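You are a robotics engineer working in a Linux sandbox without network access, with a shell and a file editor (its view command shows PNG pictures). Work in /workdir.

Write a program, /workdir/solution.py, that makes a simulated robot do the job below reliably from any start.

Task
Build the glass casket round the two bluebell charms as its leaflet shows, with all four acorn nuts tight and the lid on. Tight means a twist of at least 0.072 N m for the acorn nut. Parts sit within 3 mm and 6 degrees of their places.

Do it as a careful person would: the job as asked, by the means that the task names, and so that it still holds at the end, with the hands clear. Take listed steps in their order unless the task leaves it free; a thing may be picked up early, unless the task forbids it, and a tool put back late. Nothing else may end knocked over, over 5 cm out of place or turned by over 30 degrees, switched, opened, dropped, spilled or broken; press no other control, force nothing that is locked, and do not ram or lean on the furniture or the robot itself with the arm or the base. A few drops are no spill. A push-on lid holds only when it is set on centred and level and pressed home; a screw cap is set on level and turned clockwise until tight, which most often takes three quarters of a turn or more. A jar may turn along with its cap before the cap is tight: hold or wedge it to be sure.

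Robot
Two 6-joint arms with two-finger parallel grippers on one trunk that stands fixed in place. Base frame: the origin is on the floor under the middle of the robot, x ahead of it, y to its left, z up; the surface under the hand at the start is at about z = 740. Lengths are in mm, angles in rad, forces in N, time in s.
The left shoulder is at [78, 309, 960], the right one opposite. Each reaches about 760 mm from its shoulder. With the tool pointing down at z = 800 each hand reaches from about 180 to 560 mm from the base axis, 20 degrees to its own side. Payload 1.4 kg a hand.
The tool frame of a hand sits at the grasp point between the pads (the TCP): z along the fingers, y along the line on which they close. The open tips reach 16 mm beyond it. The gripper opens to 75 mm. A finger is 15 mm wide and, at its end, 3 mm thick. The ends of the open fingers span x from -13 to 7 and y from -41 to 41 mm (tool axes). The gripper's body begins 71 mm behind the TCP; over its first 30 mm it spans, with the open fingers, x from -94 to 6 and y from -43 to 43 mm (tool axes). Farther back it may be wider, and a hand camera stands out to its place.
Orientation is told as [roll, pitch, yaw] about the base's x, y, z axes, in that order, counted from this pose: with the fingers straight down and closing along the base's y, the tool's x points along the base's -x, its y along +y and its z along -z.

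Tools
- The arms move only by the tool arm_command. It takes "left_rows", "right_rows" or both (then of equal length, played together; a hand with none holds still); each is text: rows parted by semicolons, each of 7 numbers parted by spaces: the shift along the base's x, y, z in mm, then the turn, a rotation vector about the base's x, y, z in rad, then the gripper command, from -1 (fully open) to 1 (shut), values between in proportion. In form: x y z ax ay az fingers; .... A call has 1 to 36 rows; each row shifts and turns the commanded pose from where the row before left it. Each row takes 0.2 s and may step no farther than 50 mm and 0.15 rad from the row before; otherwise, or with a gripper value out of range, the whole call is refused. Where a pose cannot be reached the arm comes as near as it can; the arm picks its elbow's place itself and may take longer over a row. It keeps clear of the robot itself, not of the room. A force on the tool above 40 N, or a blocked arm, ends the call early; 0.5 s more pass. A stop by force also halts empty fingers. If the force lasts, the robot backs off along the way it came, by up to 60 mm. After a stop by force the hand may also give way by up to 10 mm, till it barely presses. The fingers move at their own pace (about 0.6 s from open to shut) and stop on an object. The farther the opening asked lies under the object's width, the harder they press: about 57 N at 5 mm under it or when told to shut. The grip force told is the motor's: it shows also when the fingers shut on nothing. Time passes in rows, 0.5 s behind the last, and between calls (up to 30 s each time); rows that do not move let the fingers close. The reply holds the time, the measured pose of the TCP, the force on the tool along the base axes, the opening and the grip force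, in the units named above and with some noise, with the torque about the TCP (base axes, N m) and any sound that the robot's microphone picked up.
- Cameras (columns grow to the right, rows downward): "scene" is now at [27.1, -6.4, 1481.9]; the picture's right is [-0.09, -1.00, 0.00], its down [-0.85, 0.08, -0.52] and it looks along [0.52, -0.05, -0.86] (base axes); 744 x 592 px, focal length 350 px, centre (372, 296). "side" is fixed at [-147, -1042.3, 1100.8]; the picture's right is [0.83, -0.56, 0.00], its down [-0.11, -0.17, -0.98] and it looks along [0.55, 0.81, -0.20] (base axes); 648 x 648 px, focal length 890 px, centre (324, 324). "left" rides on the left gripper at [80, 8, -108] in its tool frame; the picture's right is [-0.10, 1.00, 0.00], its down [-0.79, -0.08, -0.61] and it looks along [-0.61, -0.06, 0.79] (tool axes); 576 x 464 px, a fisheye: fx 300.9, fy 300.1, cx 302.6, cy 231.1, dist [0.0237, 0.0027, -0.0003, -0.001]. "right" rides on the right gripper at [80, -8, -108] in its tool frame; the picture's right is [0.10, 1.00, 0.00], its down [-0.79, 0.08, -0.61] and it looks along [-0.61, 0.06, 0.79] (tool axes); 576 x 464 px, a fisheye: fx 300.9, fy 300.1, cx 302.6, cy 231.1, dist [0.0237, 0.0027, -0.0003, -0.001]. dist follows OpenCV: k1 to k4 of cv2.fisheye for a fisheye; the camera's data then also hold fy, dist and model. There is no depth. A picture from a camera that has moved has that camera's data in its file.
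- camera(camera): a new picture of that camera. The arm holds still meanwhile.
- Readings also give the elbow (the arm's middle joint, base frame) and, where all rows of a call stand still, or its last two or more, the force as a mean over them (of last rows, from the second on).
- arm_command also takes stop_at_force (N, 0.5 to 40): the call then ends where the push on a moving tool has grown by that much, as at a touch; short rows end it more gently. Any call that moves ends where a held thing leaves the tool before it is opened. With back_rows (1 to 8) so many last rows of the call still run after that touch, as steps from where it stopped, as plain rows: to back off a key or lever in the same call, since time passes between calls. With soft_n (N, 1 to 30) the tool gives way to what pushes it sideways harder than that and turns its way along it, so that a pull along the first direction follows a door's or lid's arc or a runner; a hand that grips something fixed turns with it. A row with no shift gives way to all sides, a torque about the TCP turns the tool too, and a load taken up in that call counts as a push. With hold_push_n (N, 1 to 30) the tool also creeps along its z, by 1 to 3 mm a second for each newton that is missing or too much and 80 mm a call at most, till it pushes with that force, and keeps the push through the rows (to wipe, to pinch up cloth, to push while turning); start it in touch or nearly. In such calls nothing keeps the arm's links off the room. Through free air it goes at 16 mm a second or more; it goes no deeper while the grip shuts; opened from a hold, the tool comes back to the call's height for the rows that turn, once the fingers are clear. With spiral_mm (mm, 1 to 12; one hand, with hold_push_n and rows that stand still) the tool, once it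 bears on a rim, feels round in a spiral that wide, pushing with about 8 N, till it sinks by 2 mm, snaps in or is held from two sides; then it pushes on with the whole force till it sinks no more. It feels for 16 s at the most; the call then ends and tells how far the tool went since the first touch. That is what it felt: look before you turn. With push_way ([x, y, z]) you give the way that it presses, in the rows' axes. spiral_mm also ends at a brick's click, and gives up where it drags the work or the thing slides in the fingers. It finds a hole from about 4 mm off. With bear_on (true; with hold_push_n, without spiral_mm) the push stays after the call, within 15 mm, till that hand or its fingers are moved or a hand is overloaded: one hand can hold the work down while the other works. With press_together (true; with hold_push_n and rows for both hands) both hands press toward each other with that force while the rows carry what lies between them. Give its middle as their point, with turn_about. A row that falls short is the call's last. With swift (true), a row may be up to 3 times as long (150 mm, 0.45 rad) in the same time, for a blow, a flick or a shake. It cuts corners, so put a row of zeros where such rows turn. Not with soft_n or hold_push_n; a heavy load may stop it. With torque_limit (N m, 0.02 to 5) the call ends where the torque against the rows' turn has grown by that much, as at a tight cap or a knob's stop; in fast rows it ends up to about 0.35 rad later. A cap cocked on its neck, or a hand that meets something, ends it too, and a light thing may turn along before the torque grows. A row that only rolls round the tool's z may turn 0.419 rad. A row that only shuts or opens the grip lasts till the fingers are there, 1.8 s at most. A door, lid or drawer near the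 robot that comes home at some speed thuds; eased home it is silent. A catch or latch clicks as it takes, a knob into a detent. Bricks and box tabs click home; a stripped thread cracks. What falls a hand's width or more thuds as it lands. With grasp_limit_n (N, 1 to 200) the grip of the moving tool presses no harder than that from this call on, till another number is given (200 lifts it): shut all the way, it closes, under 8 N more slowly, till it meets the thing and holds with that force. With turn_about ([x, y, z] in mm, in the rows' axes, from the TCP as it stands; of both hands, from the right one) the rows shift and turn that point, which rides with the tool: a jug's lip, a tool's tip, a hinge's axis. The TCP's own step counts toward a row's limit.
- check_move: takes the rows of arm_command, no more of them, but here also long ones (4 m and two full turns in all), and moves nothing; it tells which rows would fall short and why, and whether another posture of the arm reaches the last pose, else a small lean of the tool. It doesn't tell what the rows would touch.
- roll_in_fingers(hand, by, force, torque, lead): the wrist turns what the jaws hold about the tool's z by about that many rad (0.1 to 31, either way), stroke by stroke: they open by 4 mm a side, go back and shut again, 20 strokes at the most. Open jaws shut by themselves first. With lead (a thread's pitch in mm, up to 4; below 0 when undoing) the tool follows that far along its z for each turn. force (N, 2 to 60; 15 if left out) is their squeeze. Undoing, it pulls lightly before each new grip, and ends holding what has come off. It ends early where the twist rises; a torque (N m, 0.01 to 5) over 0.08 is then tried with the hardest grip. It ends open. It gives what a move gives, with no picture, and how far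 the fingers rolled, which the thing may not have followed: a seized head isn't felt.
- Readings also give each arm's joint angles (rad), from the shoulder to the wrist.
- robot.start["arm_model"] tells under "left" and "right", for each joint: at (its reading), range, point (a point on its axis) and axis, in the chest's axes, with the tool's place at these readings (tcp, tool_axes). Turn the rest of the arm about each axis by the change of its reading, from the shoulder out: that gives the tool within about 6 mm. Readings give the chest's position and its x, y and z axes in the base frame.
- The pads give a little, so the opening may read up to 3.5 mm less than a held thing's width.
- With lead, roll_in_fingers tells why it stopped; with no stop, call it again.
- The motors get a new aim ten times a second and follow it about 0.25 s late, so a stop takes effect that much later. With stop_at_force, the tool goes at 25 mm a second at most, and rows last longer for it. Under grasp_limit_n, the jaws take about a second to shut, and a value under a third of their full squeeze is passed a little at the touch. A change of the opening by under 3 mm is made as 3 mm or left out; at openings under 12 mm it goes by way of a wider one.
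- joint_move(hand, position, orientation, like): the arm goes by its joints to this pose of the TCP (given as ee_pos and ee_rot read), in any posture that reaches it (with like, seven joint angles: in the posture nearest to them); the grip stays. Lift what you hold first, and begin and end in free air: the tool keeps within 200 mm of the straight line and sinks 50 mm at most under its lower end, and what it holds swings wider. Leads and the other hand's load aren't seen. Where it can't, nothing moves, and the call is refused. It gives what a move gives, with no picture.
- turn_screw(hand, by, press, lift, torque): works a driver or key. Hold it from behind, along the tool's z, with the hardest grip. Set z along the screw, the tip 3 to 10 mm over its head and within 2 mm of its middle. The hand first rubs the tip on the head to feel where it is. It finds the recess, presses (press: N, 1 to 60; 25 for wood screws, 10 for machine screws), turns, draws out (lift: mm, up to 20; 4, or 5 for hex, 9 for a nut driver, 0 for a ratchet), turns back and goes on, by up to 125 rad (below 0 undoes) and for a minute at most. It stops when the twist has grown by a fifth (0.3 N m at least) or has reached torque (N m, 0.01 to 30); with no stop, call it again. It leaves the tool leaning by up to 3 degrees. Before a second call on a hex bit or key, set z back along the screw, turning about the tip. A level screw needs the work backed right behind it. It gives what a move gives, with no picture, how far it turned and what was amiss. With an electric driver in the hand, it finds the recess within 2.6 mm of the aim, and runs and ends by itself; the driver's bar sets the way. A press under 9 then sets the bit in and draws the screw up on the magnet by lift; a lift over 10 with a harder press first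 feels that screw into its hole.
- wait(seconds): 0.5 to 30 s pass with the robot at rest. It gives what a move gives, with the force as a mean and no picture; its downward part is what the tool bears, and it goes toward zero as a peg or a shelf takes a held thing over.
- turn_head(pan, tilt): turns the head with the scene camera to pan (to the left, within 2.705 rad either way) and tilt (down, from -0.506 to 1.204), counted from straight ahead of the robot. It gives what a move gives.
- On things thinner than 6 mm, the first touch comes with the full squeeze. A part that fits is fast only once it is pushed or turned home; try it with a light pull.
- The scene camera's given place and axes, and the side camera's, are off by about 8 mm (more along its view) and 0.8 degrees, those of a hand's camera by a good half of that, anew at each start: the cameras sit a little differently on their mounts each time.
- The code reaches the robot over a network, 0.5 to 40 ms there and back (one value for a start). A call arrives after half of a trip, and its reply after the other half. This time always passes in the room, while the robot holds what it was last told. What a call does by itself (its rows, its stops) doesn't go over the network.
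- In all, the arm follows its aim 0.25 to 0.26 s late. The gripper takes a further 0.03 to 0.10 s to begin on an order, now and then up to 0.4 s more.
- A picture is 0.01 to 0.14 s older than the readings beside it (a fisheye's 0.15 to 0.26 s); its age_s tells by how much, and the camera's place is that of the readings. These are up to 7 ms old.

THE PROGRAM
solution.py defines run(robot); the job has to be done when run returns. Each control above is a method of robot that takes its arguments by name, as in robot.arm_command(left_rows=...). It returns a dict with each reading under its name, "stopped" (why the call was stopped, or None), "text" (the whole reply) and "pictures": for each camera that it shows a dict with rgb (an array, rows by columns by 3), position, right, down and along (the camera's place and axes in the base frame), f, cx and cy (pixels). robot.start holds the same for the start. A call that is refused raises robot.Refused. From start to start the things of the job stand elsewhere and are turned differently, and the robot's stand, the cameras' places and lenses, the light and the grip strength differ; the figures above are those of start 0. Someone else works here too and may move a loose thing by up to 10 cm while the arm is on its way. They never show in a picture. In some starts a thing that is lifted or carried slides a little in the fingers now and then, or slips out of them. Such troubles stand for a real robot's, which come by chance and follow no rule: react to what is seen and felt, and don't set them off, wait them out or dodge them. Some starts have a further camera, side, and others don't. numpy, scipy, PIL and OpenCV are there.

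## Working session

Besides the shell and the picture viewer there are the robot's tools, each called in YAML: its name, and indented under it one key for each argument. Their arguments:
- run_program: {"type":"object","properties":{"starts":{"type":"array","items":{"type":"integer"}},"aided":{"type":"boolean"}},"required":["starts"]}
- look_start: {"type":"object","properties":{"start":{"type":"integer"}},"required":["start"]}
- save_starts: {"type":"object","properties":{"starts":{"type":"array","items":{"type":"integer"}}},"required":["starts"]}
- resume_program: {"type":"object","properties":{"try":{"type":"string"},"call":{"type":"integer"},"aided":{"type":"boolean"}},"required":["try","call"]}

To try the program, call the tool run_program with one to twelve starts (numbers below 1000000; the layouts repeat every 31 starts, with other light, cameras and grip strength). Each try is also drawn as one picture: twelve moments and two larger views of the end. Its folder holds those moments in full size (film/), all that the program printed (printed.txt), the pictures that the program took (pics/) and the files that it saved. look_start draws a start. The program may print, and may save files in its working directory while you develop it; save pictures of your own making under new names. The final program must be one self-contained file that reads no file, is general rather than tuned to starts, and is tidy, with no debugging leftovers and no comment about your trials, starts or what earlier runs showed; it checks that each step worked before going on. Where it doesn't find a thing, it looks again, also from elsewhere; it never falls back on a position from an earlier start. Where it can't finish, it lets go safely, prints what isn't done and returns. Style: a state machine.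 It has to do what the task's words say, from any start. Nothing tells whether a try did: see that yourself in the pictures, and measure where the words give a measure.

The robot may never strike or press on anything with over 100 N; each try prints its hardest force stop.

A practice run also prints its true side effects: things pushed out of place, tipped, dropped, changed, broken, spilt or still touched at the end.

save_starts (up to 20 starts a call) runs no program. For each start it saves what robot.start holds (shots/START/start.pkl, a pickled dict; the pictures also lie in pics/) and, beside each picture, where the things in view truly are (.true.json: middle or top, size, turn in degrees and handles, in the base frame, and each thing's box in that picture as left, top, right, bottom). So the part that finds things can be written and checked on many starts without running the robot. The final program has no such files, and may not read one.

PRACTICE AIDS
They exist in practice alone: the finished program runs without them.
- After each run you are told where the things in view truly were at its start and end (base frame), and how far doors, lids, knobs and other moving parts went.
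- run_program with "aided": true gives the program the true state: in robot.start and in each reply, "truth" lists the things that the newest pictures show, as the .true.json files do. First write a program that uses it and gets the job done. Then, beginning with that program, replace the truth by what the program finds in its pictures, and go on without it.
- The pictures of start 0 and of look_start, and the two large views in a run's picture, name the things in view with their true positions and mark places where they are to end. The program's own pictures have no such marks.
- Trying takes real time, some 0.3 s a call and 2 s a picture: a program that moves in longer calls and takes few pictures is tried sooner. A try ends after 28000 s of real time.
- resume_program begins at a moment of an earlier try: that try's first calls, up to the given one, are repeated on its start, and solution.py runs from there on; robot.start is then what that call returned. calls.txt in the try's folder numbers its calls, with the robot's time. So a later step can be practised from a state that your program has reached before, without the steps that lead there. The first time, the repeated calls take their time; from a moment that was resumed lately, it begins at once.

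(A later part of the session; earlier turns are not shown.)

```bash
cd /workdir; cat src/a_geometry.py src/d_arm.py src/e_scene.py
```

```text
"""Builds the glass casket: cushion, charms, panes, rim, acorn nuts, lid.

Lengths are in mm, angles in rad. A pose is a 4 x 4 matrix in the base frame.
"""
import copy
import itertools

import cv2
import numpy as np
from scipy.spatial import cKDTree

TABLE = 740.0
DEG = np.pi / 180
DOWN = np.diag([-1.0, 1.0, -1.0])
UP = np.array([0.0, 0.0, 1.0])
norm = np.linalg.norm


class Trouble(Exception):
    """A step did not work out; the state machine decides what to try next."""


class Lost(Trouble):
    """A part is not where it was last seen."""

    def __init__(self, thing, why="is not where it was"):
        super().__init__("the %s %s" % (thing.kind, why))
        self.thing = thing


# ---------------------------------------------------------------- poses

def rot(v):
    return cv2.Rodrigues(np.array(v, float))[0]


def log(R):
    return cv2.Rodrigues(np.array(R, float))[0].ravel()


def rx(a):
    c, s = np.cos(a), np.sin(a)
    return np.array([[1, 0, 0], [0, c, -s], [0, s, c]])


def ry(a):
    c, s = np.cos(a), np.sin(a)
    return np.array([[c, 0, s], [0, 1, 0], [-s, 0, c]])


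def rz(a):
    c, s = np.cos(a), np.sin(a)
    return np.array([[c, -s, 0], [s, c, 0], [0, 0, 1]])


def pose(R=None, p=(0, 0, 0)):
    T = np.eye(4)
    T[:3, 3] = p
    if R is not None:
        T[:3, :3] = R
    return T


def inv(T):
    return pose(T[:3, :3].T, -T[:3, :3].T @ T[:3, 3])


def apply(T, P):
    return np.asarray(P, float) @ T[:3, :3].T + T[:3, 3]


def shift(x=0.0, y=0.0, z=0.0):
    return pose(None, (x, y, z))


def flat(x, y, z, yaw):
    return pose(rz(yaw), (x, y, z))


def twist(v):
    return pose(rot(v[3:]), v[:3])


def between(A, B):
    """Shift and turn, along the base's axes, that bring pose A to pose B."""
    return np.r_[B[:3, 3] - A[:3, 3], log(B[:3, :3] @ A[:3, :3].T)]


def moved(T, step):
    return pose(rot(step[3:]) @ T[:3, :3], T[:3, 3] + step[:3])


def heading(T):
    return np.arctan2(T[1, 0] - T[0, 1], T[0, 0] + T[1, 1])


def slant(T):
    return np.arccos(np.clip(T[2, 2], -1, 1))


def wrap(a, period=2 * np.pi):
    return (a + period / 2) % period - period / 2


def unit(v):
    return np.asarray(v, float) / (norm(v) + 1e-12)


def levelled(T):
    return flat(*T[:3, 3], heading(T))


def rigid_match(before, after):
    """The shift and turn on the table that best brings points to their new places."""
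    a, b = ((points - points.mean(0)) @ (1, 1j, 0) for points in (before, after))
    turn = np.angle((b * a.conj()).sum())
    return flat(*(after.mean(0) - rz(turn) @ before.mean(0))[:2], 0, turn)


def hand_pose(p, yaw, tilt=0.0, lean=0.0):
    """Tool pose; tilt swings the fingers away from the camera, lean to the side."""
    return pose(rz(yaw) @ ry(-tilt) @ rx(lean) @ DOWN, p)


# ---------------------------------------------------------------- arm kinematics

JOINT_LOW = np.array([-2.583, -1.535, 0.035, -1.535, 0.035, -2.059])
JOINT_HIGH = np.array([3.019, 2.059, 3.054, 1.535, 3.106, 2.059])
UPPER_ARM, FOREARM, WRIST = 264.0, np.array([245.0, 0, 60]), 74.0
WRIST_TO_TCP = np.array([-44.0, 0, -166.3])
LINK_MASS = np.array([0, 1.3, 1.0, 0.45, 0.35, 0.6])


def shoulder(side):
    return np.array([60.0, 300.0 * side, 960.0])


def chain(side, q):
    """The tool pose, and a point on and the direction of each joint's axis."""
    points, axes = np.zeros((6, 3)), np.zeros((6, 3))
    R, points[0], axes[0] = rz(-side * q[0]), shoulder(side), -side * UP
    points[1], axes[1:4] = points[0] + 20 * R[:, 0], R[:, 1]
    R = R @ ry(q[1])
    points[2] = points[1] + UPPER_ARM * R[:, 2]
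    R = R @ ry(q[2] - np.pi / 2)
    points[3] = points[2] + R @ FOREARM
    R = R @ ry(q[3] - np.pi / 2)
    points[4:], axes[4] = points[3] - WRIST * R[:, 2], side * R[:, 0]
    R = R @ rx(side * (q[4] - np.pi / 2)) @ rz(side * q[5])
    axes[5] = side * R[:, 2]
    return pose(R @ DOWN, points[5] + R @ WRIST_TO_TCP), points, axes


def forward(side, q):
    return chain(side, q)[0]


def inverse(side, T):
    """Joint angles for a tool pose, and the reach that the arm has to spare there."""
    w = apply(T, WRIST_TO_TCP) - shoulder(side)
    azimuth = np.arctan2(w[1], w[0])
    M = rz(-azimuth) @ T[:3, :3] @ DOWN
    pitch, roll = np.arctan2(M[0, 2], M[2, 2]), np.arcsin(np.clip(-M[1, 2], -1, 1))
    N = (ry(pitch) @ rx(roll)).T @ M
    x, z = np.hypot(w[0], w[1]) - 20 + WRIST * np.sin(pitch), w[2] + WRIST * np.cos(pitch)
    a, b, d = UPPER_ARM, norm(FOREARM), np.hypot(x, z)
    bend = np.arccos(np.clip((d * d - a * a - b * b) / (2 * a * b), -1, 1))
    lift = np.arctan2(x, z) - np.arctan2(b * np.sin(bend), a + b * np.cos(bend))
    elbow = bend + np.arctan2(FOREARM[2], FOREARM[0])
    return np.array([-side * azimuth, lift, elbow, pitch - lift - elbow + np.pi,
                     side * roll + np.pi / 2, side * np.arctan2(N[1, 0], N[0, 0])]), a + b - d


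def gravity_torques(side, q):
    T, points, axes = chain(side, q)
    centres = (points + np.vstack([points[1:], apply(T, (-35, 0, -90))])) / 2
    centres[5] = apply(T, (-35, 0, -90))
    mass = np.cumsum(LINK_MASS[::-1])[::-1, None]
    moment = np.cumsum((centres * LINK_MASS[:, None])[::-1], 0)[::-1] - mass * points
    return 9.8e-3 * (moment[:, 0] * axes[:, 1] - moment[:, 1] * axes[:, 0])


# ---------------------------------------------------------------- one arm

# Joint zeros, give under gravity, play (shoulder turn, two wrist joints), and the tool's seat.
ERROR_SPREAD = np.r_[np.r_[[2.5] * 6, 0.15, 0.15, 0.6, 0.6, 0.1, 0.1, 0.1] * DEG, [0.8] * 3, [0.25 * DEG] * 3]
ERROR_GUESS = np.r_[np.r_[[0] * 6, 0.08, 0.08, 0.1, 0.1, -0.15, 0, 0] * DEG, [0] * 6]
PLAY = 0.15 * DEG


def error_basis(side, q, slack):
    """Matrix that turns the error parameters into link angles minus motor angles."""
    torque = gravity_torques(side, q)
    basis = np.c_[np.eye(6), np.diag(torque - (0, 10, 4.8, 0, 0, 0))[:, 1:5], np.zeros((6, 3))]
    basis[0, 10] = slack
    basis[3, 11], basis[4, 12] = np.tanh(torque[3:5] / 0.04)
    return basis


class Arm:
    """Moves a hand to true poses. `aim` is the commanded pose in the motors' own reckoning."""

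    def __init__(self, rig, name):
        self.rig, self.name, self.side = rig, name, 1 if name == "left" else -1
        self.errors = ERROR_GUESS.copy()
        self.mount = nominal_mount(self.side)
        self.q, self.slack, self.grip = None, 0.0, -1.0
        self.note(rig.robot.start)
        self.aim, self.aim_known = self.reading, False

    def note(self, reply):
        roll, pitch, yaw = reply[self.name + "_ee_rot"]
        self.reading = pose(rz(yaw) @ ry(pitch) @ rx(roll) @ DOWN, reply[self.name + "_ee_pos"])
        q = inverse(self.side, self.reading)[0]
        if self.q is not None:
            self.slack = np.clip(self.slack + (q[0] - self.q[0]) / PLAY, -1, 1)
        self.q, self.gap = q, reply[self.name + "_finger_gap"]
        self.force = np.array(reply[self.name + "_force"])

    def links(self, q, slack=0.0):
        return q + error_basis(self.side, q, slack) @ self.errors[:-6]

    def true(self, q, slack=0.0):
        return forward(self.side, self.links(q, slack)) @ twist(self.errors[-6:])

    @property
    def pose(self):
        return self.true(self.q, self.slack)

    def motors(self, T):
        links = inverse(self.side, T @ inv(twist(self.errors[-6:])))[0]
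        q = links - self.errors[:6]
        return q + links - self.links(q)

    def spare(self, T):
        """Reach to spare at a pose, in mm; it is negative, too, near the end of a joint's range."""
        links, reach = inverse(self.side, T)
        q = links - self.errors[:6]
        room = min((q - JOINT_LOW).min(), (JOINT_HIGH - q).min()) - 0.06
        extension = norm(FOREARM) * np.cos(q[2] - np.arctan2(FOREARM[2], FOREARM[0]))
        motor_reach = UPPER_ARM + norm(FOREARM) - np.sqrt(UPPER_ARM ** 2 + FOREARM @ FOREARM + 2 * UPPER_ARM * extension)
        return min(reach, motor_reach, 1000 * room)

    def azimuth(self, p):
        d = np.asarray(p)[:2] - shoulder(self.side)[:2]
        return np.arctan2(d[1], d[0])

    def distance(self, p):
        return norm(np.asarray(p)[:2] - shoulder(self.side)[:2])

    def rows(self, aims, hold):
        rows = []
        for aim in aims:
            rows.append(" ".join("%.5f" % v for v in (*between(self.aim, aim), self.grip)))
            self.aim = aim
        return rows + ["0 0 0 0 0 0 %.5f" % self.grip] * hold

    def send(self, aims, hold=2, **options):
        """Plays a row for each aim. Returns why the robot stopped early, or None."""
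        rows = self.rows(aims, hold)
        for i in range(0, len(rows), 36):
            reply = self.rig.call("arm_command", **{self.name + "_rows": ";".join(rows[i:i + 36])}, **options)
            if reply["stopped"]:
                break
        if reply["stopped"]:
            self.lose_aim()
        return reply["stopped"]

    def lose_aim(self):
        self.aim, self.aim_known = self.reading, False

    def regain_aim(self):
        """In free air, sets the commanded pose to a known one."""
        if self.aim_known:
            return
        R = self.reading[:3, :3] @ DOWN
        angles = [np.arctan2(R[2, 1], R[2, 2]), -np.arcsin(R[2, 0]), np.arctan2(R[1, 0], R[0, 0])]
        aim = self.reading
        try:
            self.rig.call("joint_move", hand=self.name, position=aim[:3, 3].tolist(),
                          orientation=[float(a) for a in angles], like=np.insert(self.q, 2, 0).tolist())
            self.aim, self.aim_known = aim, True
        except self.rig.robot.Refused:
            self.lose_aim()

    def swing(self, goals, pace=36.0, hold=2):
        """Goes through the poses by the joints."""
        aims, q0 = [], inverse(self.side, self.aim)[0]
        for goal in goals:
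            q1 = self.motors(goal)
            way = [forward(self.side, q0 + (q1 - q0) * u) for u in np.linspace(0, 1, 7)]
            steps = np.array([between(a, b) for a, b in zip(way, way[1:])]) * 6
            length = max(norm(steps[:, :3], axis=1).max(), norm(steps[:, 3:], axis=1).max() * 290)
            aims += [forward(self.side, q0 + (q1 - q0) * u) for u in eased(length, pace)]
            q0 = q1
        stopped = self.send(aims, hold)
        lag = between(self.aim, self.reading)
        if norm(lag[:3]) > 11 or norm(lag[3:]) > 2.5 * DEG:
            self.lose_aim()
        return stopped

    def glide(self, goal, pace=12.0, hold=2, start=None, **options):
        """Moves the aim along a straight line by as much as lies between `start` (the hand) and the goal."""
        start = self.pose if start is None else start
        step = between(start, goal)
        first, aims = forward(self.side, self.motors(start)), []
        for u in eased(max(norm(step[:3]), norm(step[3:]) * 200), pace):
            there = forward(self.side, self.motors(moved(start, step * u)))
            aims.append(pose(there[:3, :3] @ first[:3, :3].T @ self.aim[:3, :3],
                             self.aim[:3, 3] + there[:3, 3] - first[:3, 3]))
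        return self.send(aims, hold, **options)

    def nudge(self, move, **options):
        return self.glide(shift(*move) @ self.pose, **options)

    def rise(self, height, pace=10.0):
        """Lifts the hand straight up, as far as the arm reaches."""
        goal = self.within_reach(shift(z=height) @ self.pose)
        for _ in range(3):
            if goal[2, 3] - self.pose[2, 3] < 3:
                break
            self.glide(shift(z=max(self.push, -5) + 5) @ goal, pace, hold=1)

    def settle(self, goal, within=(1.0, 1.0, 2.0), turn=0.6 * DEG, tries=6, axes=np.eye(3)):
        """Corrects the hand's place until it is within the bounds along the given axes."""
        for _ in range(tries):
            now = self.pose
            miss = (goal[:3, 3] - now[:3, 3]) @ axes
            if (abs(miss) < within).all() and norm(log(goal[:3, :3] @ now[:3, :3].T)) < turn:
                return True
            miss *= abs(miss) > 0.5 * np.array(within)
            if self.glide(pose(goal[:3, :3], now[:3, 3] + axes @ miss), hold=1):
                break
        return False

    def open_to(self, gap):
        self.grip = float(np.clip(1 - gap / 37.5, -1, 1))
        self.send([], hold=2)

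    @property
    def push(self):
        """How far the aim lies below the hand: some mm in free air, and about 1 more for each newton."""
        return self.reading[2, 3] - self.aim[2, 3]

    def relax(self, push=0.0):
        if self.aim_known and self.push > push + 1:
            self.send([shift(z=self.push - push) @ self.aim], hold=0)

    def shut(self, force):
        self.grip = 1.0
        self.send([], hold=2, grasp_limit_n=force)
        return self.gap

    def look(self):
        view = View(self.rig.robot.camera(camera=self.name)["pictures"][self.name])
        view.arm, view.q, view.slack, view.gap = self, self.q, self.slack, self.gap
        view.pose = self.pose @ self.mount
        for solid in gripper_solids(self.gap):
            view.hide(apply(inv(self.mount), solid))
        if self.gap > 70:
            self.open_view = copy.copy(view)
        return view

    def find_mount(self, views):
        """Finds the camera's true seat from the open fingers in its pictures."""
        shape, nominal = open_gripper_shape(self.side), nominal_mount(self.side)
        spread, bare = (6, 6, 6, 0.01, 0.01, 0.01), [View(view.picture) for view in views]
        for view in bare:
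            view.pose = nominal
        guesses = [shift(*nominal[:3, 2] * z) for z in range(-15, 16, 3)]
        seat = best(refine([view], shape, guess, spread, prior=np.eye(4))
                    for view in bare[:3] for guess in slide(view, shape, guesses, 20)[:3])
        seat = refine(bare, shape, seat.pose, spread, 3, np.eye(4))
        self.mount = inv(seat.pose) @ nominal
        return seat.score


def eased(length, pace):
    """Fractions of a way, in steps no longer than `pace`, with a gentle start and end."""
    count = int(np.ceil(length / pace + 1e-9))
    if count < 3:
        return np.arange(1, count + 1) / count
    steps = np.r_[0.4, np.ones(count), 0.6, 0.25]
    return np.cumsum(steps) / steps.sum()


# ---------------------------------------------------------------- both arms and their calibration

class Rig:
    """The robot. Sightings of parts that rest on the table tell how far its arms are from their readings."""

    def __init__(self, robot):
        self.robot, self.scene = robot, Scene()
        self.arms = [Hand(self, "left"), Hand(self, "right")]
        self.left, self.right = self.arms
        self.anchors, self.levels, self.sightings, self.calibrated = [], [], [], False
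        self.covariance = np.diag(np.tile(ERROR_SPREAD, 2) ** 2)

    def call(self, control, **arguments):
        self.reply = getattr(self.robot, control)(**arguments)
        for arm in self.arms:
            arm.note(self.reply)
        return self.reply

    def other(self, arm):
        return self.arms[arm is self.left]

    def _misfit(self, arm, q, slack, seen, anchor):
        """Where a part was seen relative to its anchor, and how that changes with the parameters."""
        n = len(ERROR_SPREAD)
        basis = error_basis(arm.side, q, slack)
        end, points, axes = chain(arm.side, q + basis @ arm.errors[:-6])
        tool = end @ twist(arm.errors[-6:])
        T, W = tool @ arm.mount @ seen, flat(*self.anchors[anchor])
        p, R = T[:3, 3], tool[:3, :3]
        J, i, k = np.zeros((6, 2 * n + 4 * len(self.anchors))), n * self.arms.index(arm), 2 * n + 4 * anchor
        J[:, i:i + n - 6] = np.c_[np.cross(axes, p - points), axes].T @ basis
        J[:3, i + n - 6:i + n - 3] = J[3:, i + n - 3:i + n] = R
        J[:3, i + n - 3:i + n] = np.cross(R.T, p - tool[:3, 3]).T
        J[0, k] = J[1, k + 1] = J[2, k + 2] = J[5, k + 3] = -1
        return between(W, T), J

    def learn(self, view, fit, level, anchor=None):
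        """Takes in a sighting of a part lying at that level. Returns its anchor: a new one if it has moved."""
        noise = np.linalg.inv(fit.information + np.diag([0.1] * 3 + [1e3] * 3))
        noise = 3 * noise + np.diag([0.45] * 3 + [0.07 * DEG] * 3) ** 2
        sighting = (view.arm, view.q, view.slack, inv(view.pose) @ fit.pose)
        if anchor is not None:
            miss, J = self._misfit(*sighting, anchor)
            if miss @ np.linalg.solve(J @ self.covariance @ J.T + noise, miss) > 90:
                anchor = None
        if anchor is None:
            anchor = len(self.anchors)
            self.anchors.append(np.array([*fit.pose[:2, 3], level, heading(fit.pose)]))
            self.levels.append(level)
        self.sightings.append((*sighting, anchor, np.linalg.inv(noise)))
        self._solve()
        view.pose = view.arm.true(view.q, view.slack) @ view.arm.mount
        fit.pose = view.pose @ sighting[3]
        return anchor

    def _solve(self):
        n = len(ERROR_SPREAD)
        prior = np.r_[np.tile(ERROR_SPREAD, 2), np.tile([300, 300, 0.5, 3], len(self.anchors))] ** -2.0
        for _ in range(12):
            H, g = np.diag(prior), np.zeros(len(prior))
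            g[:2 * n] = prior[:2 * n] * np.concatenate([arm.errors - ERROR_GUESS for arm in self.arms])
            g[2 * n + 2::4] = prior[2 * n + 2::4] * (np.array(self.anchors)[:, 2] - self.levels)
            for *sighting, weight in self.sightings:
                miss, J = self._misfit(*sighting)
                used = np.flatnonzero(J.any(0))
                JW = J[:, used].T @ weight / np.sqrt(1 + miss @ weight @ miss / 12)
                H[np.ix_(used, used)] += JW @ J[:, used]
                g[used] += JW @ miss
            self.covariance = np.linalg.inv(H)
            step = -self.covariance @ g
            for arm, change in zip(self.arms, step[:2 * n].reshape(2, n)):
                arm.errors += change
            for anchor, change in zip(self.anchors, step[2 * n:].reshape(-1, 4)):
                anchor += change
            if -step @ g < 0.3:
                break


# ---------------------------------------------------------------- what is on the table

def centred(x, y, low, high):
    return (-x, -y, low), (x, y, high)


def patch(x, y, z, pitch=12.0):
    return [(a, b, z) for a in np.linspace(-x, x, int(2 * x / pitch) + 2) for b in np.linspace(-y, y, int(2 * y / pitch) + 2)]


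def frame(x, y, z, pitch=10.0):
    return [p for p in patch(x, y, z, pitch) if abs(p[0]) == x or abs(p[1]) == y]


def pane_shape(half):
    shape = Shape()
    add_pane(shape, half)
    return shape


SHAPES = {"base": base_shape(), "rim": rim_shape(), "lid": lid_shape(), "cushion": cushion_shape(),
          "disc": disc_shape(), "bail": add_bail(Shape()), "charm": add_bail(disc_shape()),
          "nut": Convex(turned(NUT_PROFILE)), "rack": rack_shape((0, 0, 0, 0)),
          "nut board": Convex(np.array(frame(135, 35, 0) + frame(135, 35, BOARD))),
          "long pane": pane_shape(54), "short pane": pane_shape(34)}
SOLIDS = {
    "base": [centred(65, 45, 0, FLOOR)] + [((x - 6, y - 6, 0), (x + 6, y + 6, POST_TOP)) for x, y in STUDS]
    + [((x - 2, y - 2, 0), (x + 2, y + 2, STUD_TOP)) for x, y in STUDS],
    "rim": [((-64, y - 6.5, 0), (64, y + 6.5, RIM_THICK)) for y in (-37.5, 37.5)]
    + [((x - 6.5, -44, 0), (x + 6.5, 44, RIM_THICK)) for x in (-57.5, 57.5)],
    "lid": [centred(56, 36, 0, 10), centred(7, 7, 0, 26)],
    "cushion": [centred(49, 29, 0, 12)],
    "charm": [centred(16.5, 7, 0, 8), centred(7, 16.5, 0, 8), centred(13, 13, 0, 11), ((0, -5, 2), (35, 5, 7))],
    "nut": [centred(6, 6, 0, 14), centred(3, 3, 0, 18)],
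    "rack": [centred(65, 95, 0, BOARD)] + [((-29, y - 8, 0), (29, y + 8, 20)) for y in (-72, -24, 24, 72)],
    "long pane": [centred(54, 1.5, 0, PANE_HEIGHT)],
    "short pane": [centred(34, 1.5, 0, PANE_HEIGHT)],
    "rim board": [centred(70, 50, 0, BOARD)] + [((x - 4, -46, 0), (x + 4, 46, RIM_REST)) for x in (-36, 36)],
    "nut board": [centred(135, 35, 0, BOARD)],
    "bead board": [centred(85, 75, 0, BOARD), centred(62, 62, 0, 30), ((-70, -330, 0), (70, -110, 70)), ((-90, -520, 0), (90, -330, 140))],
    "leaflet": [((z * LEAFLET_LEAN - 3, -214, 0), (200, 214, z + 20)) for z in range(0, 260, 20)],
    "wall": [((15, -900, 0), (300, 900, 900))],
    "slab": [((-200, -445, 810), (155, 445, 890))],
}


class Thing:
    def __init__(self, kind, T):
        self.anchor, self.parts, self.views, self.misses = None, {}, [], 0
        self.become(kind, T)

    def become(self, kind, T):
        self.kind, self.pose, self.solids, self.studied = kind, T, np.array(SOLIDS[kind], float), False

    @property
    def shape(self):
        if not self.parts:
            return SHAPES[self.kind]
        shape = Shape().join(SHAPES[self.kind], np.eye(4))
        for part, seat in self.parts.items():
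            shape.join(part.shape, seat, edges=part.kind == "rim" or self.kind == "rack")
        return shape

    def put(self, T):
        """Sets the pose of the thing and of the parts that it carries."""
        self.pose = T
        for part, seat in self.parts.items():
            part.pose = T @ seat

    @property
    def middle(self):
        return apply(self.pose, self.solids[0].mean(0))

    def corners(self):
        return apply(self.pose, box_corners(self.solids[:, 0].min(0), self.solids[:, 1].max(0)))

    def bodies(self, first=0):
        return [apply(self.pose, box_corners(low, high)) for low, high in self.solids[first:]]

    @property
    def place(self):
        return self.pose[:3, 3]

    def distance(self, points):
        """How far each point is outside the thing."""
        local = apply(inv(self.pose), points)[:, None]
        outside = np.maximum(self.solids[:, 0] - local, local - self.solids[:, 1])
        return (norm(np.maximum(outside, 0), axis=2) + np.minimum(outside.max(2), 0)).min(1)

    def skin(self, pitch=9.0):
        """Points all over the thing's boxes, in its own frame."""
        grids = [itertools.product(*(np.linspace(a, b, int((b - a) / pitch) + 2) for a, b in zip(low, high)))
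                 for low, high in self.solids]
        return np.array([point for grid in grids for point in grid])


class Scene:
    def __init__(self):
        self.things, self.outline = [], None

    def add(self, kind, T):
        self.things.append(Thing(kind, T))
        return self.things[-1]

    def all(self, *kinds):
        return [thing for thing in self.things if thing.kind in kinds]

    def one(self, kind):
        return self.all(kind)[0]

    def inside(self, points):
        """How far points are from the table's edge, inward."""
        return np.array([cv2.pointPolygonTest(self.outline, (float(p[0]), float(p[1])), True) for p in points])

    def free_around(self, points, ignore=()):
        """For points on the table, the distance to the nearest thing or edge."""
        points = np.c_[points[:, :2], np.full(len(points), TABLE + 4)]
        return np.min([self.inside(points)] + [thing.distance(points) for thing in self.things if thing not in ignore], axis=0)

    def clearance(self, points, ignore=(), table=True):
        """The least distance of the points from the things and the table."""
        least = min(points[:, 2].min() - TABLE, 40) if table else 40
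        for thing in self.things:
            if thing in ignore:
                continue
            corners = thing.corners()
            near = points[((points > corners.min(0) - least) & (points < corners.max(0) + least)).all(1)]
            if len(near):
                least = min(least, thing.distance(near).min())
            if least <= 0:
                break
        return least


# ---------------------------------------------------------------- moving among the things

SPARE = 18.0


class Hand(Arm):
    """An arm that knows the scene and what it holds."""

    def __init__(self, rig, name):
        super().__init__(rig, name)
        self.scene, self.held, self.hold, self.least_gap = rig.scene, None, None, 0.0
        self.parked = self.busy = False

    def send(self, aims, hold=2, **options):
        stopped = super().send(aims, hold, **options)
        if self.held is not None:
            self.held.put(self.pose @ self.hold)
            if self.gap < self.least_gap or "left the tool" in (stopped or ""):
                thing, self.held = self.held, None
                thing.put(flat(*thing.place[:2], TABLE, heading(thing.pose)))
                raise Lost(thing, "slipped out of the fingers")
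        return stopped

    def points(self, gap=None):
        points = hand_points(self.gap if gap is None else gap)
        return points if self.held is None else np.vstack([points, apply(self.hold, self.held.skin())])

    def room(self, T, gap=None, ignore=(), table=True):
        return self.scene.clearance(placed(self.side, T, self.points(gap)), (*ignore, self.held), table)

    def way_room(self, poses):
        """The least clearance on the way that `swing` takes through the poses."""
        points, least = self.points(), 40
        joints = [inverse(self.side, T)[0] for T in poses]
        for q0, q1 in zip(joints, joints[1:]):
            for u in np.linspace(0, 1, int(abs(q1 - q0).max() / 0.04) + 3):
                T = forward(self.side, q0 + (q1 - q0) * u)
                least = min(least, self.scene.clearance(placed(self.side, T, points), [self.held]))
                if least < 0:
                    return least
        return least

    def within_reach(self, T):
        """The pose, drawn toward the shoulder as far as it has to be."""
        inward = -np.r_[unit(T[:2, 3] - shoulder(self.side)[:2]), 0]
        for _ in range(30):
            q, spare = inverse(self.side, T)
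            if spare > SPARE and q[3] < JOINT_HIGH[3] - 0.08:
                break
            T = shift(*4 * inward) @ T
        return T

    def raised(self, T, level, inward):
        rise = max(level - apply(T, self.points())[:, 2].min(), 0)
        back = unit(shoulder(self.side)[:2] - T[:2, 3]) * np.clip(self.distance(T[:3, 3]) - 280, 0, inward)
        return self.within_reach(shift(*back, rise) @ T) if rise or inward else T

    def travel(self, goal):
        """Goes to a pose, over the things where the direct way is not clear."""
        other = self.rig.other(self)
        if not other.parked and not other.busy:
            other.park()
        self.parked = False
        self._route(goal)

    def way_to(self, goal):
        start = self.pose
        if norm(between(start, goal)[:3]) < 60 and self.way_room([start, goal]) >= min(20, self.room(start), self.room(goal)) - 1.5:
            return [goal]
        ways = []
        for level, inward in [(level, 0) for level in range(750, 961, 30)] + [(870, 80), (930, 80), (900, 160)]:
            aloft = [self.raised(T, level, inward) for T in (start, goal)]
            lack = max(20 - self.way_room(aloft), *(min(20, self.room(T)) - 1.5 - self.way_room([T, high])
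                                                    for T, high in zip((start, goal), aloft)))
            ways.append((lack, aloft + [goal]))
            if lack <= 0:
                break
        return min(ways[::-1], key=lambda way: way[0])[1]

    def _route(self, goal):
        way = self.way_to(goal)
        if not self.aim_known and self.room(self.pose) < 12 and len(way) > 1:
            self.glide(way[0], pace=20, hold=0)
        if self.room(self.pose) >= 12:
            self.regain_aim()
        stopped = self.swing([T for T in way if T is goal or norm(between(self.pose, T)) > 3], pace=36 if self.held is None else 24)
        if stopped:
            raise Trouble("the %s arm was stopped: %s" % (self.name, stopped))

    def park(self):
        self._route(hand_pose((200, 500 * self.side, 1000), 0.95 * self.side))
        self.parked = True

    def viewpoint(self, target, turn=0.0, tilt=0.0, lean=0.0, distance=90.0, aside=(15, 0)):
        """A clear pose within reach, near the one asked for, from which the camera sees the target."""
        for more_tilt, more_distance in sorted(itertools.product(np.arange(0, 0.9, 0.1), range(0, 160, 15)),
                                               key=lambda more: more[0] * 150 + more[1]):
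            for less_turn in (1, 0.7, 0.4, 0):
                T = hand_pose((0, 0, 0), self.azimuth(target) + turn * less_turn, tilt + more_tilt, lean)
                T[:3, 3] = target - T[:3, :3] @ (*aside, distance + more_distance)
                if self.spare(T) > SPARE and self.distance(T[:3, 3]) > 170 and self.room(T) > 20:
                    return T
        raise Trouble("the %s hand finds no place to look from" % self.name)

    def overlook(self, target, turn):
        """A clear pose from which the camera looks down on a small thing, steeply and from near by. With its cost."""
        choices = []
        for pitch, roll, ahead, distance in itertools.product(
                np.arange(-0.3, 1.1, 0.1), np.sign(turn) * np.arange(0.4, 2, 0.3), (-30, 0, 40, 80), (55, 75, 100, 140, 190)):
            R = rz(self.azimuth(target)) @ ry(-pitch) @ rz(roll) @ DOWN
            T = pose(R, target - R @ (ahead, 0, distance))
            line = target - apply(T, self.mount[:3, 3])
            slope = np.arccos(-unit(line)[2])
            cost = norm(line) + 150 * abs(slope - 0.45) + 20 * abs(roll - turn) + 30 * abs(pitch) + 0.2 * abs(ahead)
            choices.append((cost + 100 * (ahead < 0 and distance < 140), T))
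        return next(((cost, T) for cost, T in sorted(choices, key=lambda choice: choice[0])
                     if self.spare(T) > SPARE and self.distance(T[:3, 3]) > 150 and self.room(T, 75) > 20), (np.inf, None))
```

```bash
cd /workdir; cat src/g_handling.py src/h_worker.py
```

```text
# ---------------------------------------------------------------- ways to hold the parts

TIP_CORNERS = np.array([(6.7, 0, 16.8), (-4.2, 0, 16.2)])
TILTS = np.arange(-20, 46, 5) * DEG
QUARTERS = np.arange(4) * np.pi / 2
HALVES = QUARTERS[::2]


class Grip:
    """The tool's pose on a thing, with the width between the pads and the opening to come in with."""

    def __init__(self, point, yaw, tilt, depth, floor, width, opening, force, cost=0.0, lean=0.0):
        T = hand_pose((0, 0, 0), yaw, tilt, lean)
        T[:3, 3] = point - T[:3, :3] @ (1, 0, 16.5 - depth)
        T[2, 3] += max(floor - apply(T, TIP_CORNERS)[:, 2].min(), 0)
        self.pose, self.tilt, self.width, self.opening, self.force, self.cost = T, tilt, width, opening, force, cost


def grips(thing):
    if thing.kind == "base":
        return [Grip((x, y, 47), yaw, tilt, 12, 0, 12, 34, 60, abs(tilt) * 10)
                for x, y in STUDS for yaw in QUARTERS for tilt in TILTS]
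    if thing.kind == "cushion":
        return [Grip((0, 0, 8), yaw, tilt, 3, 4.5, 58, 75, 35, abs(tilt - 0.1) * 10) for yaw in HALVES for tilt in TILTS]
    if thing.kind == "charm":
        return [Grip((0, 0, 5.5), yaw + turn, tilt, 2, 3.3, 34, 46, 25, abs(tilt) * 10 + abs(turn) * 2)
                for yaw in HALVES for turn in np.arange(-45, 46, 15) * DEG for tilt in TILTS]
    if thing.kind == "lid":
        return [Grip((0, 0, 21), yaw, tilt, 7, 12, 14, 34, 40, abs(tilt) * 10)
                for yaw in np.arange(12) * np.pi / 6 for tilt in TILTS]
    if thing.kind == "rim":
        bars = [(x, y, 0) for x in (-15, 0, 15) for y in (37.5, -37.5)]
        bars += [(x, y, np.pi / 2) for x in (57.5, -57.5) for y in (-15, 0, 15)]
        floor = -4 if thing.place[2] > TABLE + 8 else 0.6
        return [Grip((x, y, 2), along + yaw, tilt, 5, floor, 13, 24, 60, abs(tilt) * 8 + np.hypot(x, y) / 15 - 2.5)
                for x, y, along in bars for yaw in HALVES for tilt in TILTS]
    if thing.kind == "nut":
        return upright_nut_grips(TILTS) if slant(thing.pose) < 0.5 else lying_nut_grips()
    return [Grip((0, 0, PANE_HEIGHT - 7), yaw, tilt, 8, 0, 3, 20, 50, abs(tilt) * 10) for yaw in HALVES for tilt in TILTS]


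def rail_grips(lean=0.0):
    """Grips on the rack's rails. One that leans must be light, or it would tip the rack."""
    return [Grip((0, (k - 1.5) * PANE_PITCH, 15), yaw, tilt, 4, 10, 15.8, 30, 8 if lean else 40, abs(tilt) * 10, lean)
            for k in range(4) for yaw in HALVES for tilt in TILTS]


def rake_grips():
    """Grips near the end of one of the rim's bars, with the fingers pointing along it."""
    ends = [(-39.5 * s, y, (1 - s) * np.pi / 2) for s in (1, -1) for y in (37.5, -37.5)]
    ends += [(x, -19 * s, s * np.pi / 2) for s in (1, -1) for x in (57.5, -57.5)]
    return [Grip((x, y, 2.7), yaw, tilt, 0, -1.5, 13, 24, 60) for x, y, yaw in ends for tilt in np.arange(35, 56, 4) * DEG]


def upright_nut_grips(tilts):
    return [Grip((0, 0, 5), yaw, tilt, 3.2, 1.8, 12.8, 26, 30, abs(tilt) * 10)
            for yaw in np.arange(24) * np.pi / 12 for tilt in tilts]


def lying_nut_grips():
    """Grips across a lying nut. `pointing` tells how far the fingers lean toward its flat end."""
    choices = []
    for yaw, skew, tilt in itertools.product(HALVES, np.arange(-80, 81, 20) * DEG, np.arange(-35, 46, 5) * DEG):
        width = 12.8 * np.cos(skew) + 16 * abs(np.sin(skew))
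        grip = Grip((0, 0, 6.4), yaw + skew, tilt, 5.6, 0.8, 12.8, width + 14, 30, abs(tilt) * 4 + abs(skew) * 15)
        grip.skew, grip.pointing = skew, -tilt * np.cos(yaw)
        if abs(skew) < 0.01:
            grip.pose[0, 3] -= apply(grip.pose, TIP_CORNERS)[:, 0].min() + NUT_MIDDLE - 0.6 if grip.pointing > 0.2 else 2
        grip.pose = inv(lying((0, 0), 0, 0)) @ grip.pose
        choices.append(grip)
    return choices


class Plan:
    def __init__(self, arm, grip, target, cost):
        self.arm, self.grip, self.target, self.cost = arm, grip, target, cost


def reach_cost(arm, T):
    spare = arm.spare(T)
    return np.inf if spare < 8 or arm.distance(T[:3, 3]) < 130 else max(45 - spare, 0) ** 2 / 150


def room_cost(arm, T, gap, thing, ignore=()):
    """How tight it is for the hand to come down to a pose."""
    points = placed(arm.side, T, hand_points(gap))
    ignore = [thing, *thing.parts, *ignore]
    room = min(arm.scene.clearance(points + (0, 0, z), ignore, table=False) for z in (0, 12, 30))
    room = min(room, apply(T, BULK_POINTS)[:, 2].min() - TABLE - 5)
    return np.inf if room < 0.5 else max(7 - room, 0) ** 2 / 4


def pick_cost(rig, thing, ignore=(), choices=None):
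    """How hard it is to pick a thing up, at best."""
    picks = [(grip.cost + reach_cost(arm, thing.pose @ grip.pose), arm, grip) for arm in rig.arms for grip in choices or grips(thing)]
    least = np.inf
    for cost, arm, grip in sorted(picks, key=lambda pick: pick[0]):
        if cost < least:
            least = min(least, cost + room_cost(arm, thing.pose @ grip.pose, grip.opening, thing, ignore))
    return least


def plan(rig, thing, targets, choices=None, arms=None):
    """The best arm and grip to bring a thing to one of the targets (pose, cost), or None."""
    chosen, least, picks = None, np.inf, []
    for arm, grip in itertools.product(arms or rig.arms, grips(thing) if choices is None else choices):
        picks.append((grip.cost + reach_cost(arm, thing.pose @ grip.pose), arm, grip))
    for cost, arm, grip in sorted(picks, key=lambda pick: pick[0]):
        if cost >= least:
            break
        cost += room_cost(arm, thing.pose @ grip.pose, grip.opening, thing)
        if cost >= least:
            continue
        ends = [(cost + extra + reach_cost(arm, target @ grip.pose), target)
                for target, extra in (targets(grip) if callable(targets) else targets) if cost + extra < least]
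        for total, target in sorted(ends, key=lambda end: end[0])[:60]:
            if total >= least:
                break
            total += room_cost(arm, target @ grip.pose, grip.width + 6, thing)
            if total < least:
                chosen, least = Plan(arm, grip, target, total), total
    return chosen


def endings(rig, thing, targets, choices, count=30):
    """The best ways to hold a thing at the targets: (cost, arm, grip)."""
    ways = sorted(((grip.cost + extra + reach_cost(arm, target @ grip.pose), arm, grip, target)
                   for arm, grip, (target, extra) in itertools.product(rig.arms, choices, targets)), key=lambda way: way[0])
    found = []
    for cost, arm, grip, target in ways:
        if cost == np.inf or len(found) == count:
            break
        cost += room_cost(arm, target @ grip.pose, grip.width + 6, thing)
        if cost < np.inf:
            found.append((cost, arm, grip))
    return found


def onward_cost(ways, T):
    return min((cost + reach_cost(arm, T @ grip.pose) for cost, arm, grip in ways), default=np.inf)


# ---------------------------------------------------------------- picking up and setting down

def above(arm, T, height):
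    return arm.within_reach(shift(z=height) @ T)


def grasp(arm, thing, grip, within=(1.5, 1.5, 1.0)):
    """Comes down on a thing from just above, and shuts the hand on it."""
    goal = thing.pose @ grip.pose
    if arm.glide(shift(z=3) @ goal, hold=1):
        raise Trouble("the hand met something over the " + thing.kind)
    arm.settle(goal, within, 1.0 * DEG, 5)
    gap = arm.shut(grip.force)
    if not grip.width - 5 < gap < grip.opening - 6:
        release(arm, grip.opening)
        raise Trouble("the fingers missed the " + thing.kind)
    hold = inv(arm.pose) @ thing.pose
    hold[1, 3] -= apply(hold, grip.pose[:3, 3])[1]
    arm.held, arm.hold, arm.width, thing.anchor = thing, hold, gap, None


def release(arm, opening, rise=45):
    if arm.held is not None:
        arm.held.put(arm.pose @ arm.hold)
    arm.held = None
    arm.open_to(opening)
    arm.rise(rise, 15)


def press_down(arm, goal, press=3.0, beyond=8.0, follow=True):
    """Lowers the hand until it bears on something or is beyond the goal. Tells how far above the goal it ends."""
    if arm.pose[2, 3] - goal[2, 3] > 9:
        arm.glide(shift(z=4) @ goal, pace=6, hold=1)
    for _ in range(12):
        before, lag = arm.pose, arm.reading[2, 3] - arm.aim[2, 3]
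        move = (goal[:3, 3] - before[:3, 3]) * (follow and lag < 4)
        arm.nudge((*np.clip(move[:2], -0.7, 0.7), -2.5), hold=1)
        bears = arm.reading[2, 3] - arm.aim[2, 3] > 4.5 + press and before[2, 3] - arm.pose[2, 3] < 0.8
        if bears or arm.pose[2, 3] < goal[2, 3] - beyond:
            break
    return arm.pose[2, 3] - goal[2, 3]


def wiggle(arm, radius):
    """Works the hand round in a small spiral and back to its middle, keeping its push."""
    u = np.arange(1, 25) / 24
    size, angle = radius * np.minimum(np.sqrt(u / 0.7), (1 - u) / 0.3), 8 * np.pi * u
    arm.send([moved(arm.aim, np.array([r * np.cos(a), r * np.sin(a), 0, 0, 0, r / 300 * np.sin(2.3 * a)]))
              for r, a in zip(size, angle)], hold=1)


# ---------------------------------------------------------------- fetching and seating parts

RADIUS = {"cushion": 58, "lid": 66, "charm": 36, "nut": 22}


class Worker(Surveyor):
    """Handles single parts, looking before each grasp and each fit."""

    site = None

    def confirm(self, view, thing):
        """Corrects a part's pose by a look from just above it. Tells how far off it was."""
        before, carrier = thing.pose, self.carrier(thing)
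        if carrier is not None:
            found = sight(self, view, carrier) or sight(self, view, carrier, within=110)
            spread = (2, 0.3, 0.05, 0.01, 0.002, 0.005) if "pane" in thing.kind else (1, 1, 0.3, 0.01, 0.01, 0.02)
            fit = refine([view], thing.shape, thing.pose, spread, 4, axes=thing.pose[:3, :3])
            say('   confirm', thing.kind, fit.score, dif(thing.pose, fit.pose))
            if not found:
                raise Lost(carrier)
            thing.pose, found = fit.pose, fit.score > 0.2
        elif thing.kind == "nut":
            match, move = outline_match(view.brass(), thing.pose, span_of(view, thing.middle, 6))
            sight_line = view.ray(view.pixel(thing.middle) + move) @ view.pose[:3, :3].T
            miss = np.cross(sight_line, np.cross(view.pose[:3, 3] - thing.middle, sight_line))
            say('   confirm nut', match, miss)
            thing.pose, found = shift(*miss[:2]) @ thing.pose, match > 0.35
        elif thing.kind == "charm":
            view = view.lit(thing.place)
            start = slide(view, thing.shape, [thing.pose], span_of(view, thing.middle, 6), True)
            fit = best(refine([view], thing.shape, T, (20, 20, 0.2, 0.002, 0.002, 0.03), 3) for T in start)
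            say('   confirm charm', fit.score, fit.pose is not None and dif(thing.pose, fit.pose))
            found = fit.score > 0.18
            thing.pose = fit.pose if found else thing.pose
        else:
            found = sight(self, view, thing, 25)
        if not found:
            raise Lost(thing)
        return norm(thing.place - before[:3, 3])

    def take_hold(self, thing, plan):
        arm, grip = plan.arm, plan.grip
        say('take', thing.kind, arm.name, 'tilt', round(grip.tilt / DEG), 'cost', plan.cost, show(thing.pose), '->', show(plan.target))
        arm.grip = 1 - grip.opening / 37.5
        for _ in range(3):
            arm.travel(above(arm, thing.pose @ grip.pose, {"nut": 28, "charm": 28, "rack": 60}.get(thing.kind, 42)))
            if self.confirm(arm.look(), thing) < 8:
                break
        if arm.spare(thing.pose @ grip.pose) < 3:
            raise Trouble("the %s is out of reach" % thing.kind)
        grasp(arm, thing, grip)
        arm.plan, arm.origin = plan, thing.pose
        return arm

    def fetch(self, thing, plan):
        """Picks a part up the way that the plan says, and lifts it clear."""
        arm, carrier = self.take_hold(thing, plan), self.carrier(thing)
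        if carrier is not None:
            seat, carrier.anchor = carrier.parts.pop(thing), None
            if carrier.kind == "rack":
                thing.groove = seat
        arm.rise(30)
        self.still_held(arm)
        return arm

    def still_held(self, arm):
        if arm.gap < arm.width - min(3, 0.6 * arm.width) and not (arm.held.kind == "nut" and arm.gap > 10):
            thing, arm.held = arm.held, None
            raise Lost(thing, "slipped out of the fingers")

    def check_hold(self, arm, view, loose=1.0):
        """Corrects the pose of the held part in the fingers."""
        self.still_held(arm)
        thing, T = arm.held, arm.pose @ arm.hold
        if "pane" in thing.kind:
            return
        spread = {"nut": (2, 0.3, 0.15, 0.002, 0.02, 0.002), "charm": (2, 0.5, 0.3, 0.01, 0.03, 0.03)}
        spread, axes = np.array(spread.get(thing.kind, (3, 1, 3, 0.03, 0.05, 0.02))) * loose, arm.pose[:3, :3]
        view = view.brass() if thing.kind == "nut" else view
        fit = refine([view], thing.shape, T, spread, 6, axes=axes)
        if thing.kind not in SMALL and (fit.score < 0.45 or loose > 1):
            pads = arm.pose @ shift(1, 0, 13)
            turns = [pads @ pose(ry(a)) @ inv(pads) @ T for a in np.arange(-24, 25, 3) * DEG]
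            fit = best([fit] + [refine([view], thing.shape, start, spread, 6, axes=axes) for start in turns])
        say('   hold', thing.kind, fit.score, fit.count, dif(arm.hold, inv(arm.pose) @ fit.pose))
        if fit.score > 0.2:
            arm.hold = inv(arm.pose) @ fit.pose

    def set_down(self, arm, target):
        """Sets the held part on the table or its board."""
        thing = arm.held
        arm.travel(above(arm, target @ inv(arm.hold), 25))
        self.still_held(arm)
        if thing.kind not in SMALL:
            self.check_hold(arm, arm.look(), 1 + (thing.kind == "rim"))
            if arm.spare(target @ inv(arm.hold)) < 5 or arm.room(target @ inv(arm.hold), table=False) < -3:
                arm.hold = inv(arm.plan.grip.pose)
            arm.settle(above(arm, target @ inv(arm.hold), 10), (1.5, 1.5, 4), 1.5 * DEG, 3)
        say('   down', press_down(arm, target @ inv(arm.hold), 0))
        release(arm, arm.plan.grip.opening)
        if thing.kind not in SMALL:
            thing.put(flat(*thing.place[:2], target[2, 3], heading(thing.pose)))
        thing.studied = False

    def look_again(self, arm, thing):
        """Finds a large part that the hand has just let go of."""
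        arm.send([], hold=1)
        view = arm.look()
        if not sight(self, view, thing, 25) and not sight(self, view, thing, within=60, turn=0.5):
            raise Lost(thing)

    def shift_to(self, thing, chosen):
        if chosen is None:
            raise Trouble("no way to move the " + thing.kind)
        self.set_down(self.fetch(thing, chosen), chosen.target)

    def line_up(self, arm, seat, height, within, holder=None):
        """Brings the held part to that height over its seat in the casket, by looks."""
        holder = holder or self.base

        def goal(z):
            return shift(z=z) @ holder.pose @ seat @ inv(arm.hold)

        arm.travel(arm.within_reach(goal(height + 14)))
        for k in range(4):
            view = arm.look()
            self.check_hold(arm, view)
            if not sight(self, view, holder, 12 if k == 0 else 5, 0.25):
                raise Lost(holder)
            miss = between(arm.pose @ arm.hold, goal(height) @ arm.hold)
            say('   miss', miss[:3], miss[3:] / DEG)
            if k and norm(miss[:2]) < within and abs(miss[5]) < within / 60:
                break
            if k == 0:
                arm.glide(goal(height + 1), pace=6, hold=1)
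            arm.settle(goal(height), (0.6 * within, 0.6 * within, 1.5), within / 90, 8)
            arm.send([], hold=1)
        return goal(0)

    def lay_in(self, arm, seat, within):
        """Lowers the held part into a shallow seat."""
        goal = self.line_up(arm, seat, 4.5, within)
        self.base.anchor = None
        say('   lay', press_down(arm, goal, 0), dif(goal, arm.pose))

    def insert(self, arm, seat, entry, within, press=3.0, holder=None):
        """Slides the held part to its seat. `entry` is how far above it the part begins to go in."""
        for _ in range(3):
            goal = self.line_up(arm, seat, entry + 2.5, within, holder)
            (holder or self.base).anchor, inside = None, shift(z=entry - 3) @ goal
            short = press_down(arm, inside, 1, beyond=1)
            say('   entry', short, dif(inside, arm.pose))
            for radius in (2.0, 3.5):
                if short > 0.5:
                    wiggle(arm, radius)
                    short = press_down(arm, inside, 2, beyond=1, follow=False)
                    say('   wiggle', short, dif(inside, arm.pose))
            if short <= 0.5:
                short = press_down(arm, goal, press)
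                say('   end', short, dif(goal, arm.pose))
                if short < 2:
                    return
            arm.rise(entry + 14 + goal[2, 3] - arm.pose[2, 3], 6)
        raise Trouble("the %s does not go to its seat" % arm.held.kind)

    def leave_in_casket(self, arm, seat, opening):
        """Lets go of the held part, and looks how far it is from its seat: shift and turn along the casket's axes."""
        thing = arm.held
        release(arm, opening, 50)
        self.base.parts[thing] = seat
        arm.send([], hold=1)
        view = arm.look()
        if not sight(self, view, self.base, 12, 0.25):
            raise Lost(self.base)
        spread = (1, 1, 3, 0.02, 0.02, 0.005) if "pane" in thing.kind else (3, 3, 1, 0.03, 0.03, 0.08)
        starts = [thing.pose] + (slide(view, thing.shape, [thing.pose], 12, True) if thing.kind in ("charm", "cushion") else [])
        fit = best(refine([view.lit(thing.place)], thing.shape, T, spread, 6) for T in starts)
        miss = between(seat, inv(self.base.pose) @ fit.pose)
        say('   left', thing.kind, fit.score, miss[:3], miss[3:] / DEG)
        if fit.score < 0.18:
            del self.base.parts[thing]
            raise Lost(thing)
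        thing.pose = fit.pose
        return miss

    def put_back(self, arm):
        """Returns the held part to where it can lie."""
        thing = arm.held
        if "pane" in thing.kind:
            rack = self.scene.one("rack")
            self.insert(arm, thing.groove, 12, 0.9, 1, rack)
            release(arm, 14)
            rack.parts[thing] = thing.groove
        elif thing.kind == "rack":
            release(arm, arm.plan.grip.opening, 60)
        elif arm.origin[2, 3] < TABLE + 19 and self.base.distance(arm.origin[None, :3, 3])[0] > 5 or thing is self.base:
            self.set_down(arm, arm.origin)
        else:
            poses = [T for T, _ in self.resting_poses(thing) if reach_cost(arm, T @ inv(arm.hold)) < 5 and arm.room(T @ inv(arm.hold), table=False) > 5]
            if not poses:
                raise Trouble("no place to put the %s down" % thing.kind)
            self.set_down(arm, poses[0])

    def spots(self, thing, count=24, arms=None):
        """Free places on the table that lie well for the arms, with what speaks against each."""
        radius, free = RADIUS.get(thing.kind, 78), self.scene.free_around(GRID, [thing])
        casket = self.site or self.base
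        free = np.minimum(free, casket.distance(np.c_[GRID, np.full(len(GRID), TABLE + 4)]) - 25)
        near = np.min([norm(GRID - shoulder(arm.side)[:2], axis=1) for arm in arms or self.arms], axis=0)
        far = np.max([norm(GRID - shoulder(arm.side)[:2], axis=1) for arm in self.arms], axis=0)
        cost = (np.maximum(near - 380, 0) + np.maximum(260 - near, 0)) / 25 + np.maximum(far - 400, 0) / 150
        cost += np.maximum(radius + 20 - free, 0) / 5
        cost[free < radius] = np.inf
        found = []
        for _ in range(count):
            i = cost.argmin()
            if cost[i] < np.inf:
                found.append((GRID[i], cost[i]))
                cost[norm(GRID - GRID[i], axis=1) < 30] = np.inf
        return found

    def resting_poses(self, thing, ways=None, arms=None):
        """Poses on the table, with their costs; with `ways`, those from which one of these leads on."""
        lies = thing.kind == "nut" and slant(thing.pose) > 0.5
        poses = [(lying(spot, yaw, TABLE) if lies else flat(*spot, TABLE, yaw), cost)
                 for spot, cost in self.spots(thing, arms=arms) for yaw in np.arange(12) * np.pi / 6]
        poses = [(T, cost + (0 if ways is None else onward_cost(ways, T))) for T, cost in poses]
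        return sorted((entry for entry in poses if entry[1] < np.inf), key=lambda entry: entry[1])

    def put_aside(self, thing):
        if thing.kind in SMALL and not thing.studied:
            self.study(thing)
        self.shift_to(thing, plan(self, thing, self.resting_poses(thing)))

    def plan_for(self, thing, seats, choices=None):
        """A plan that takes a part to one of its seats in the casket, if need be after laying it down elsewhere."""
        targets = [(self.base.pose @ seat, 0) for seat in seats]
        for k in range(4):
            if thing.kind in SMALL and not thing.studied and self.carrier(thing) is None:
                self.study(thing)
            chosen = plan(self, thing, targets, choices)
            if chosen is not None and (chosen.cost < 20 + 10 * k or self.carrier(thing) is not None):
                return chosen
            staging = plan(self, thing, self.resting_poses(thing, endings(self, thing, targets, choices or grips(thing))))
            if staging is not None:
                self.shift_to(thing, staging)
            elif chosen is not None:
                return chosen
            else:
                self.free(thing)
        raise Trouble("no way to bring the %s to its seat" % thing.kind)
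```

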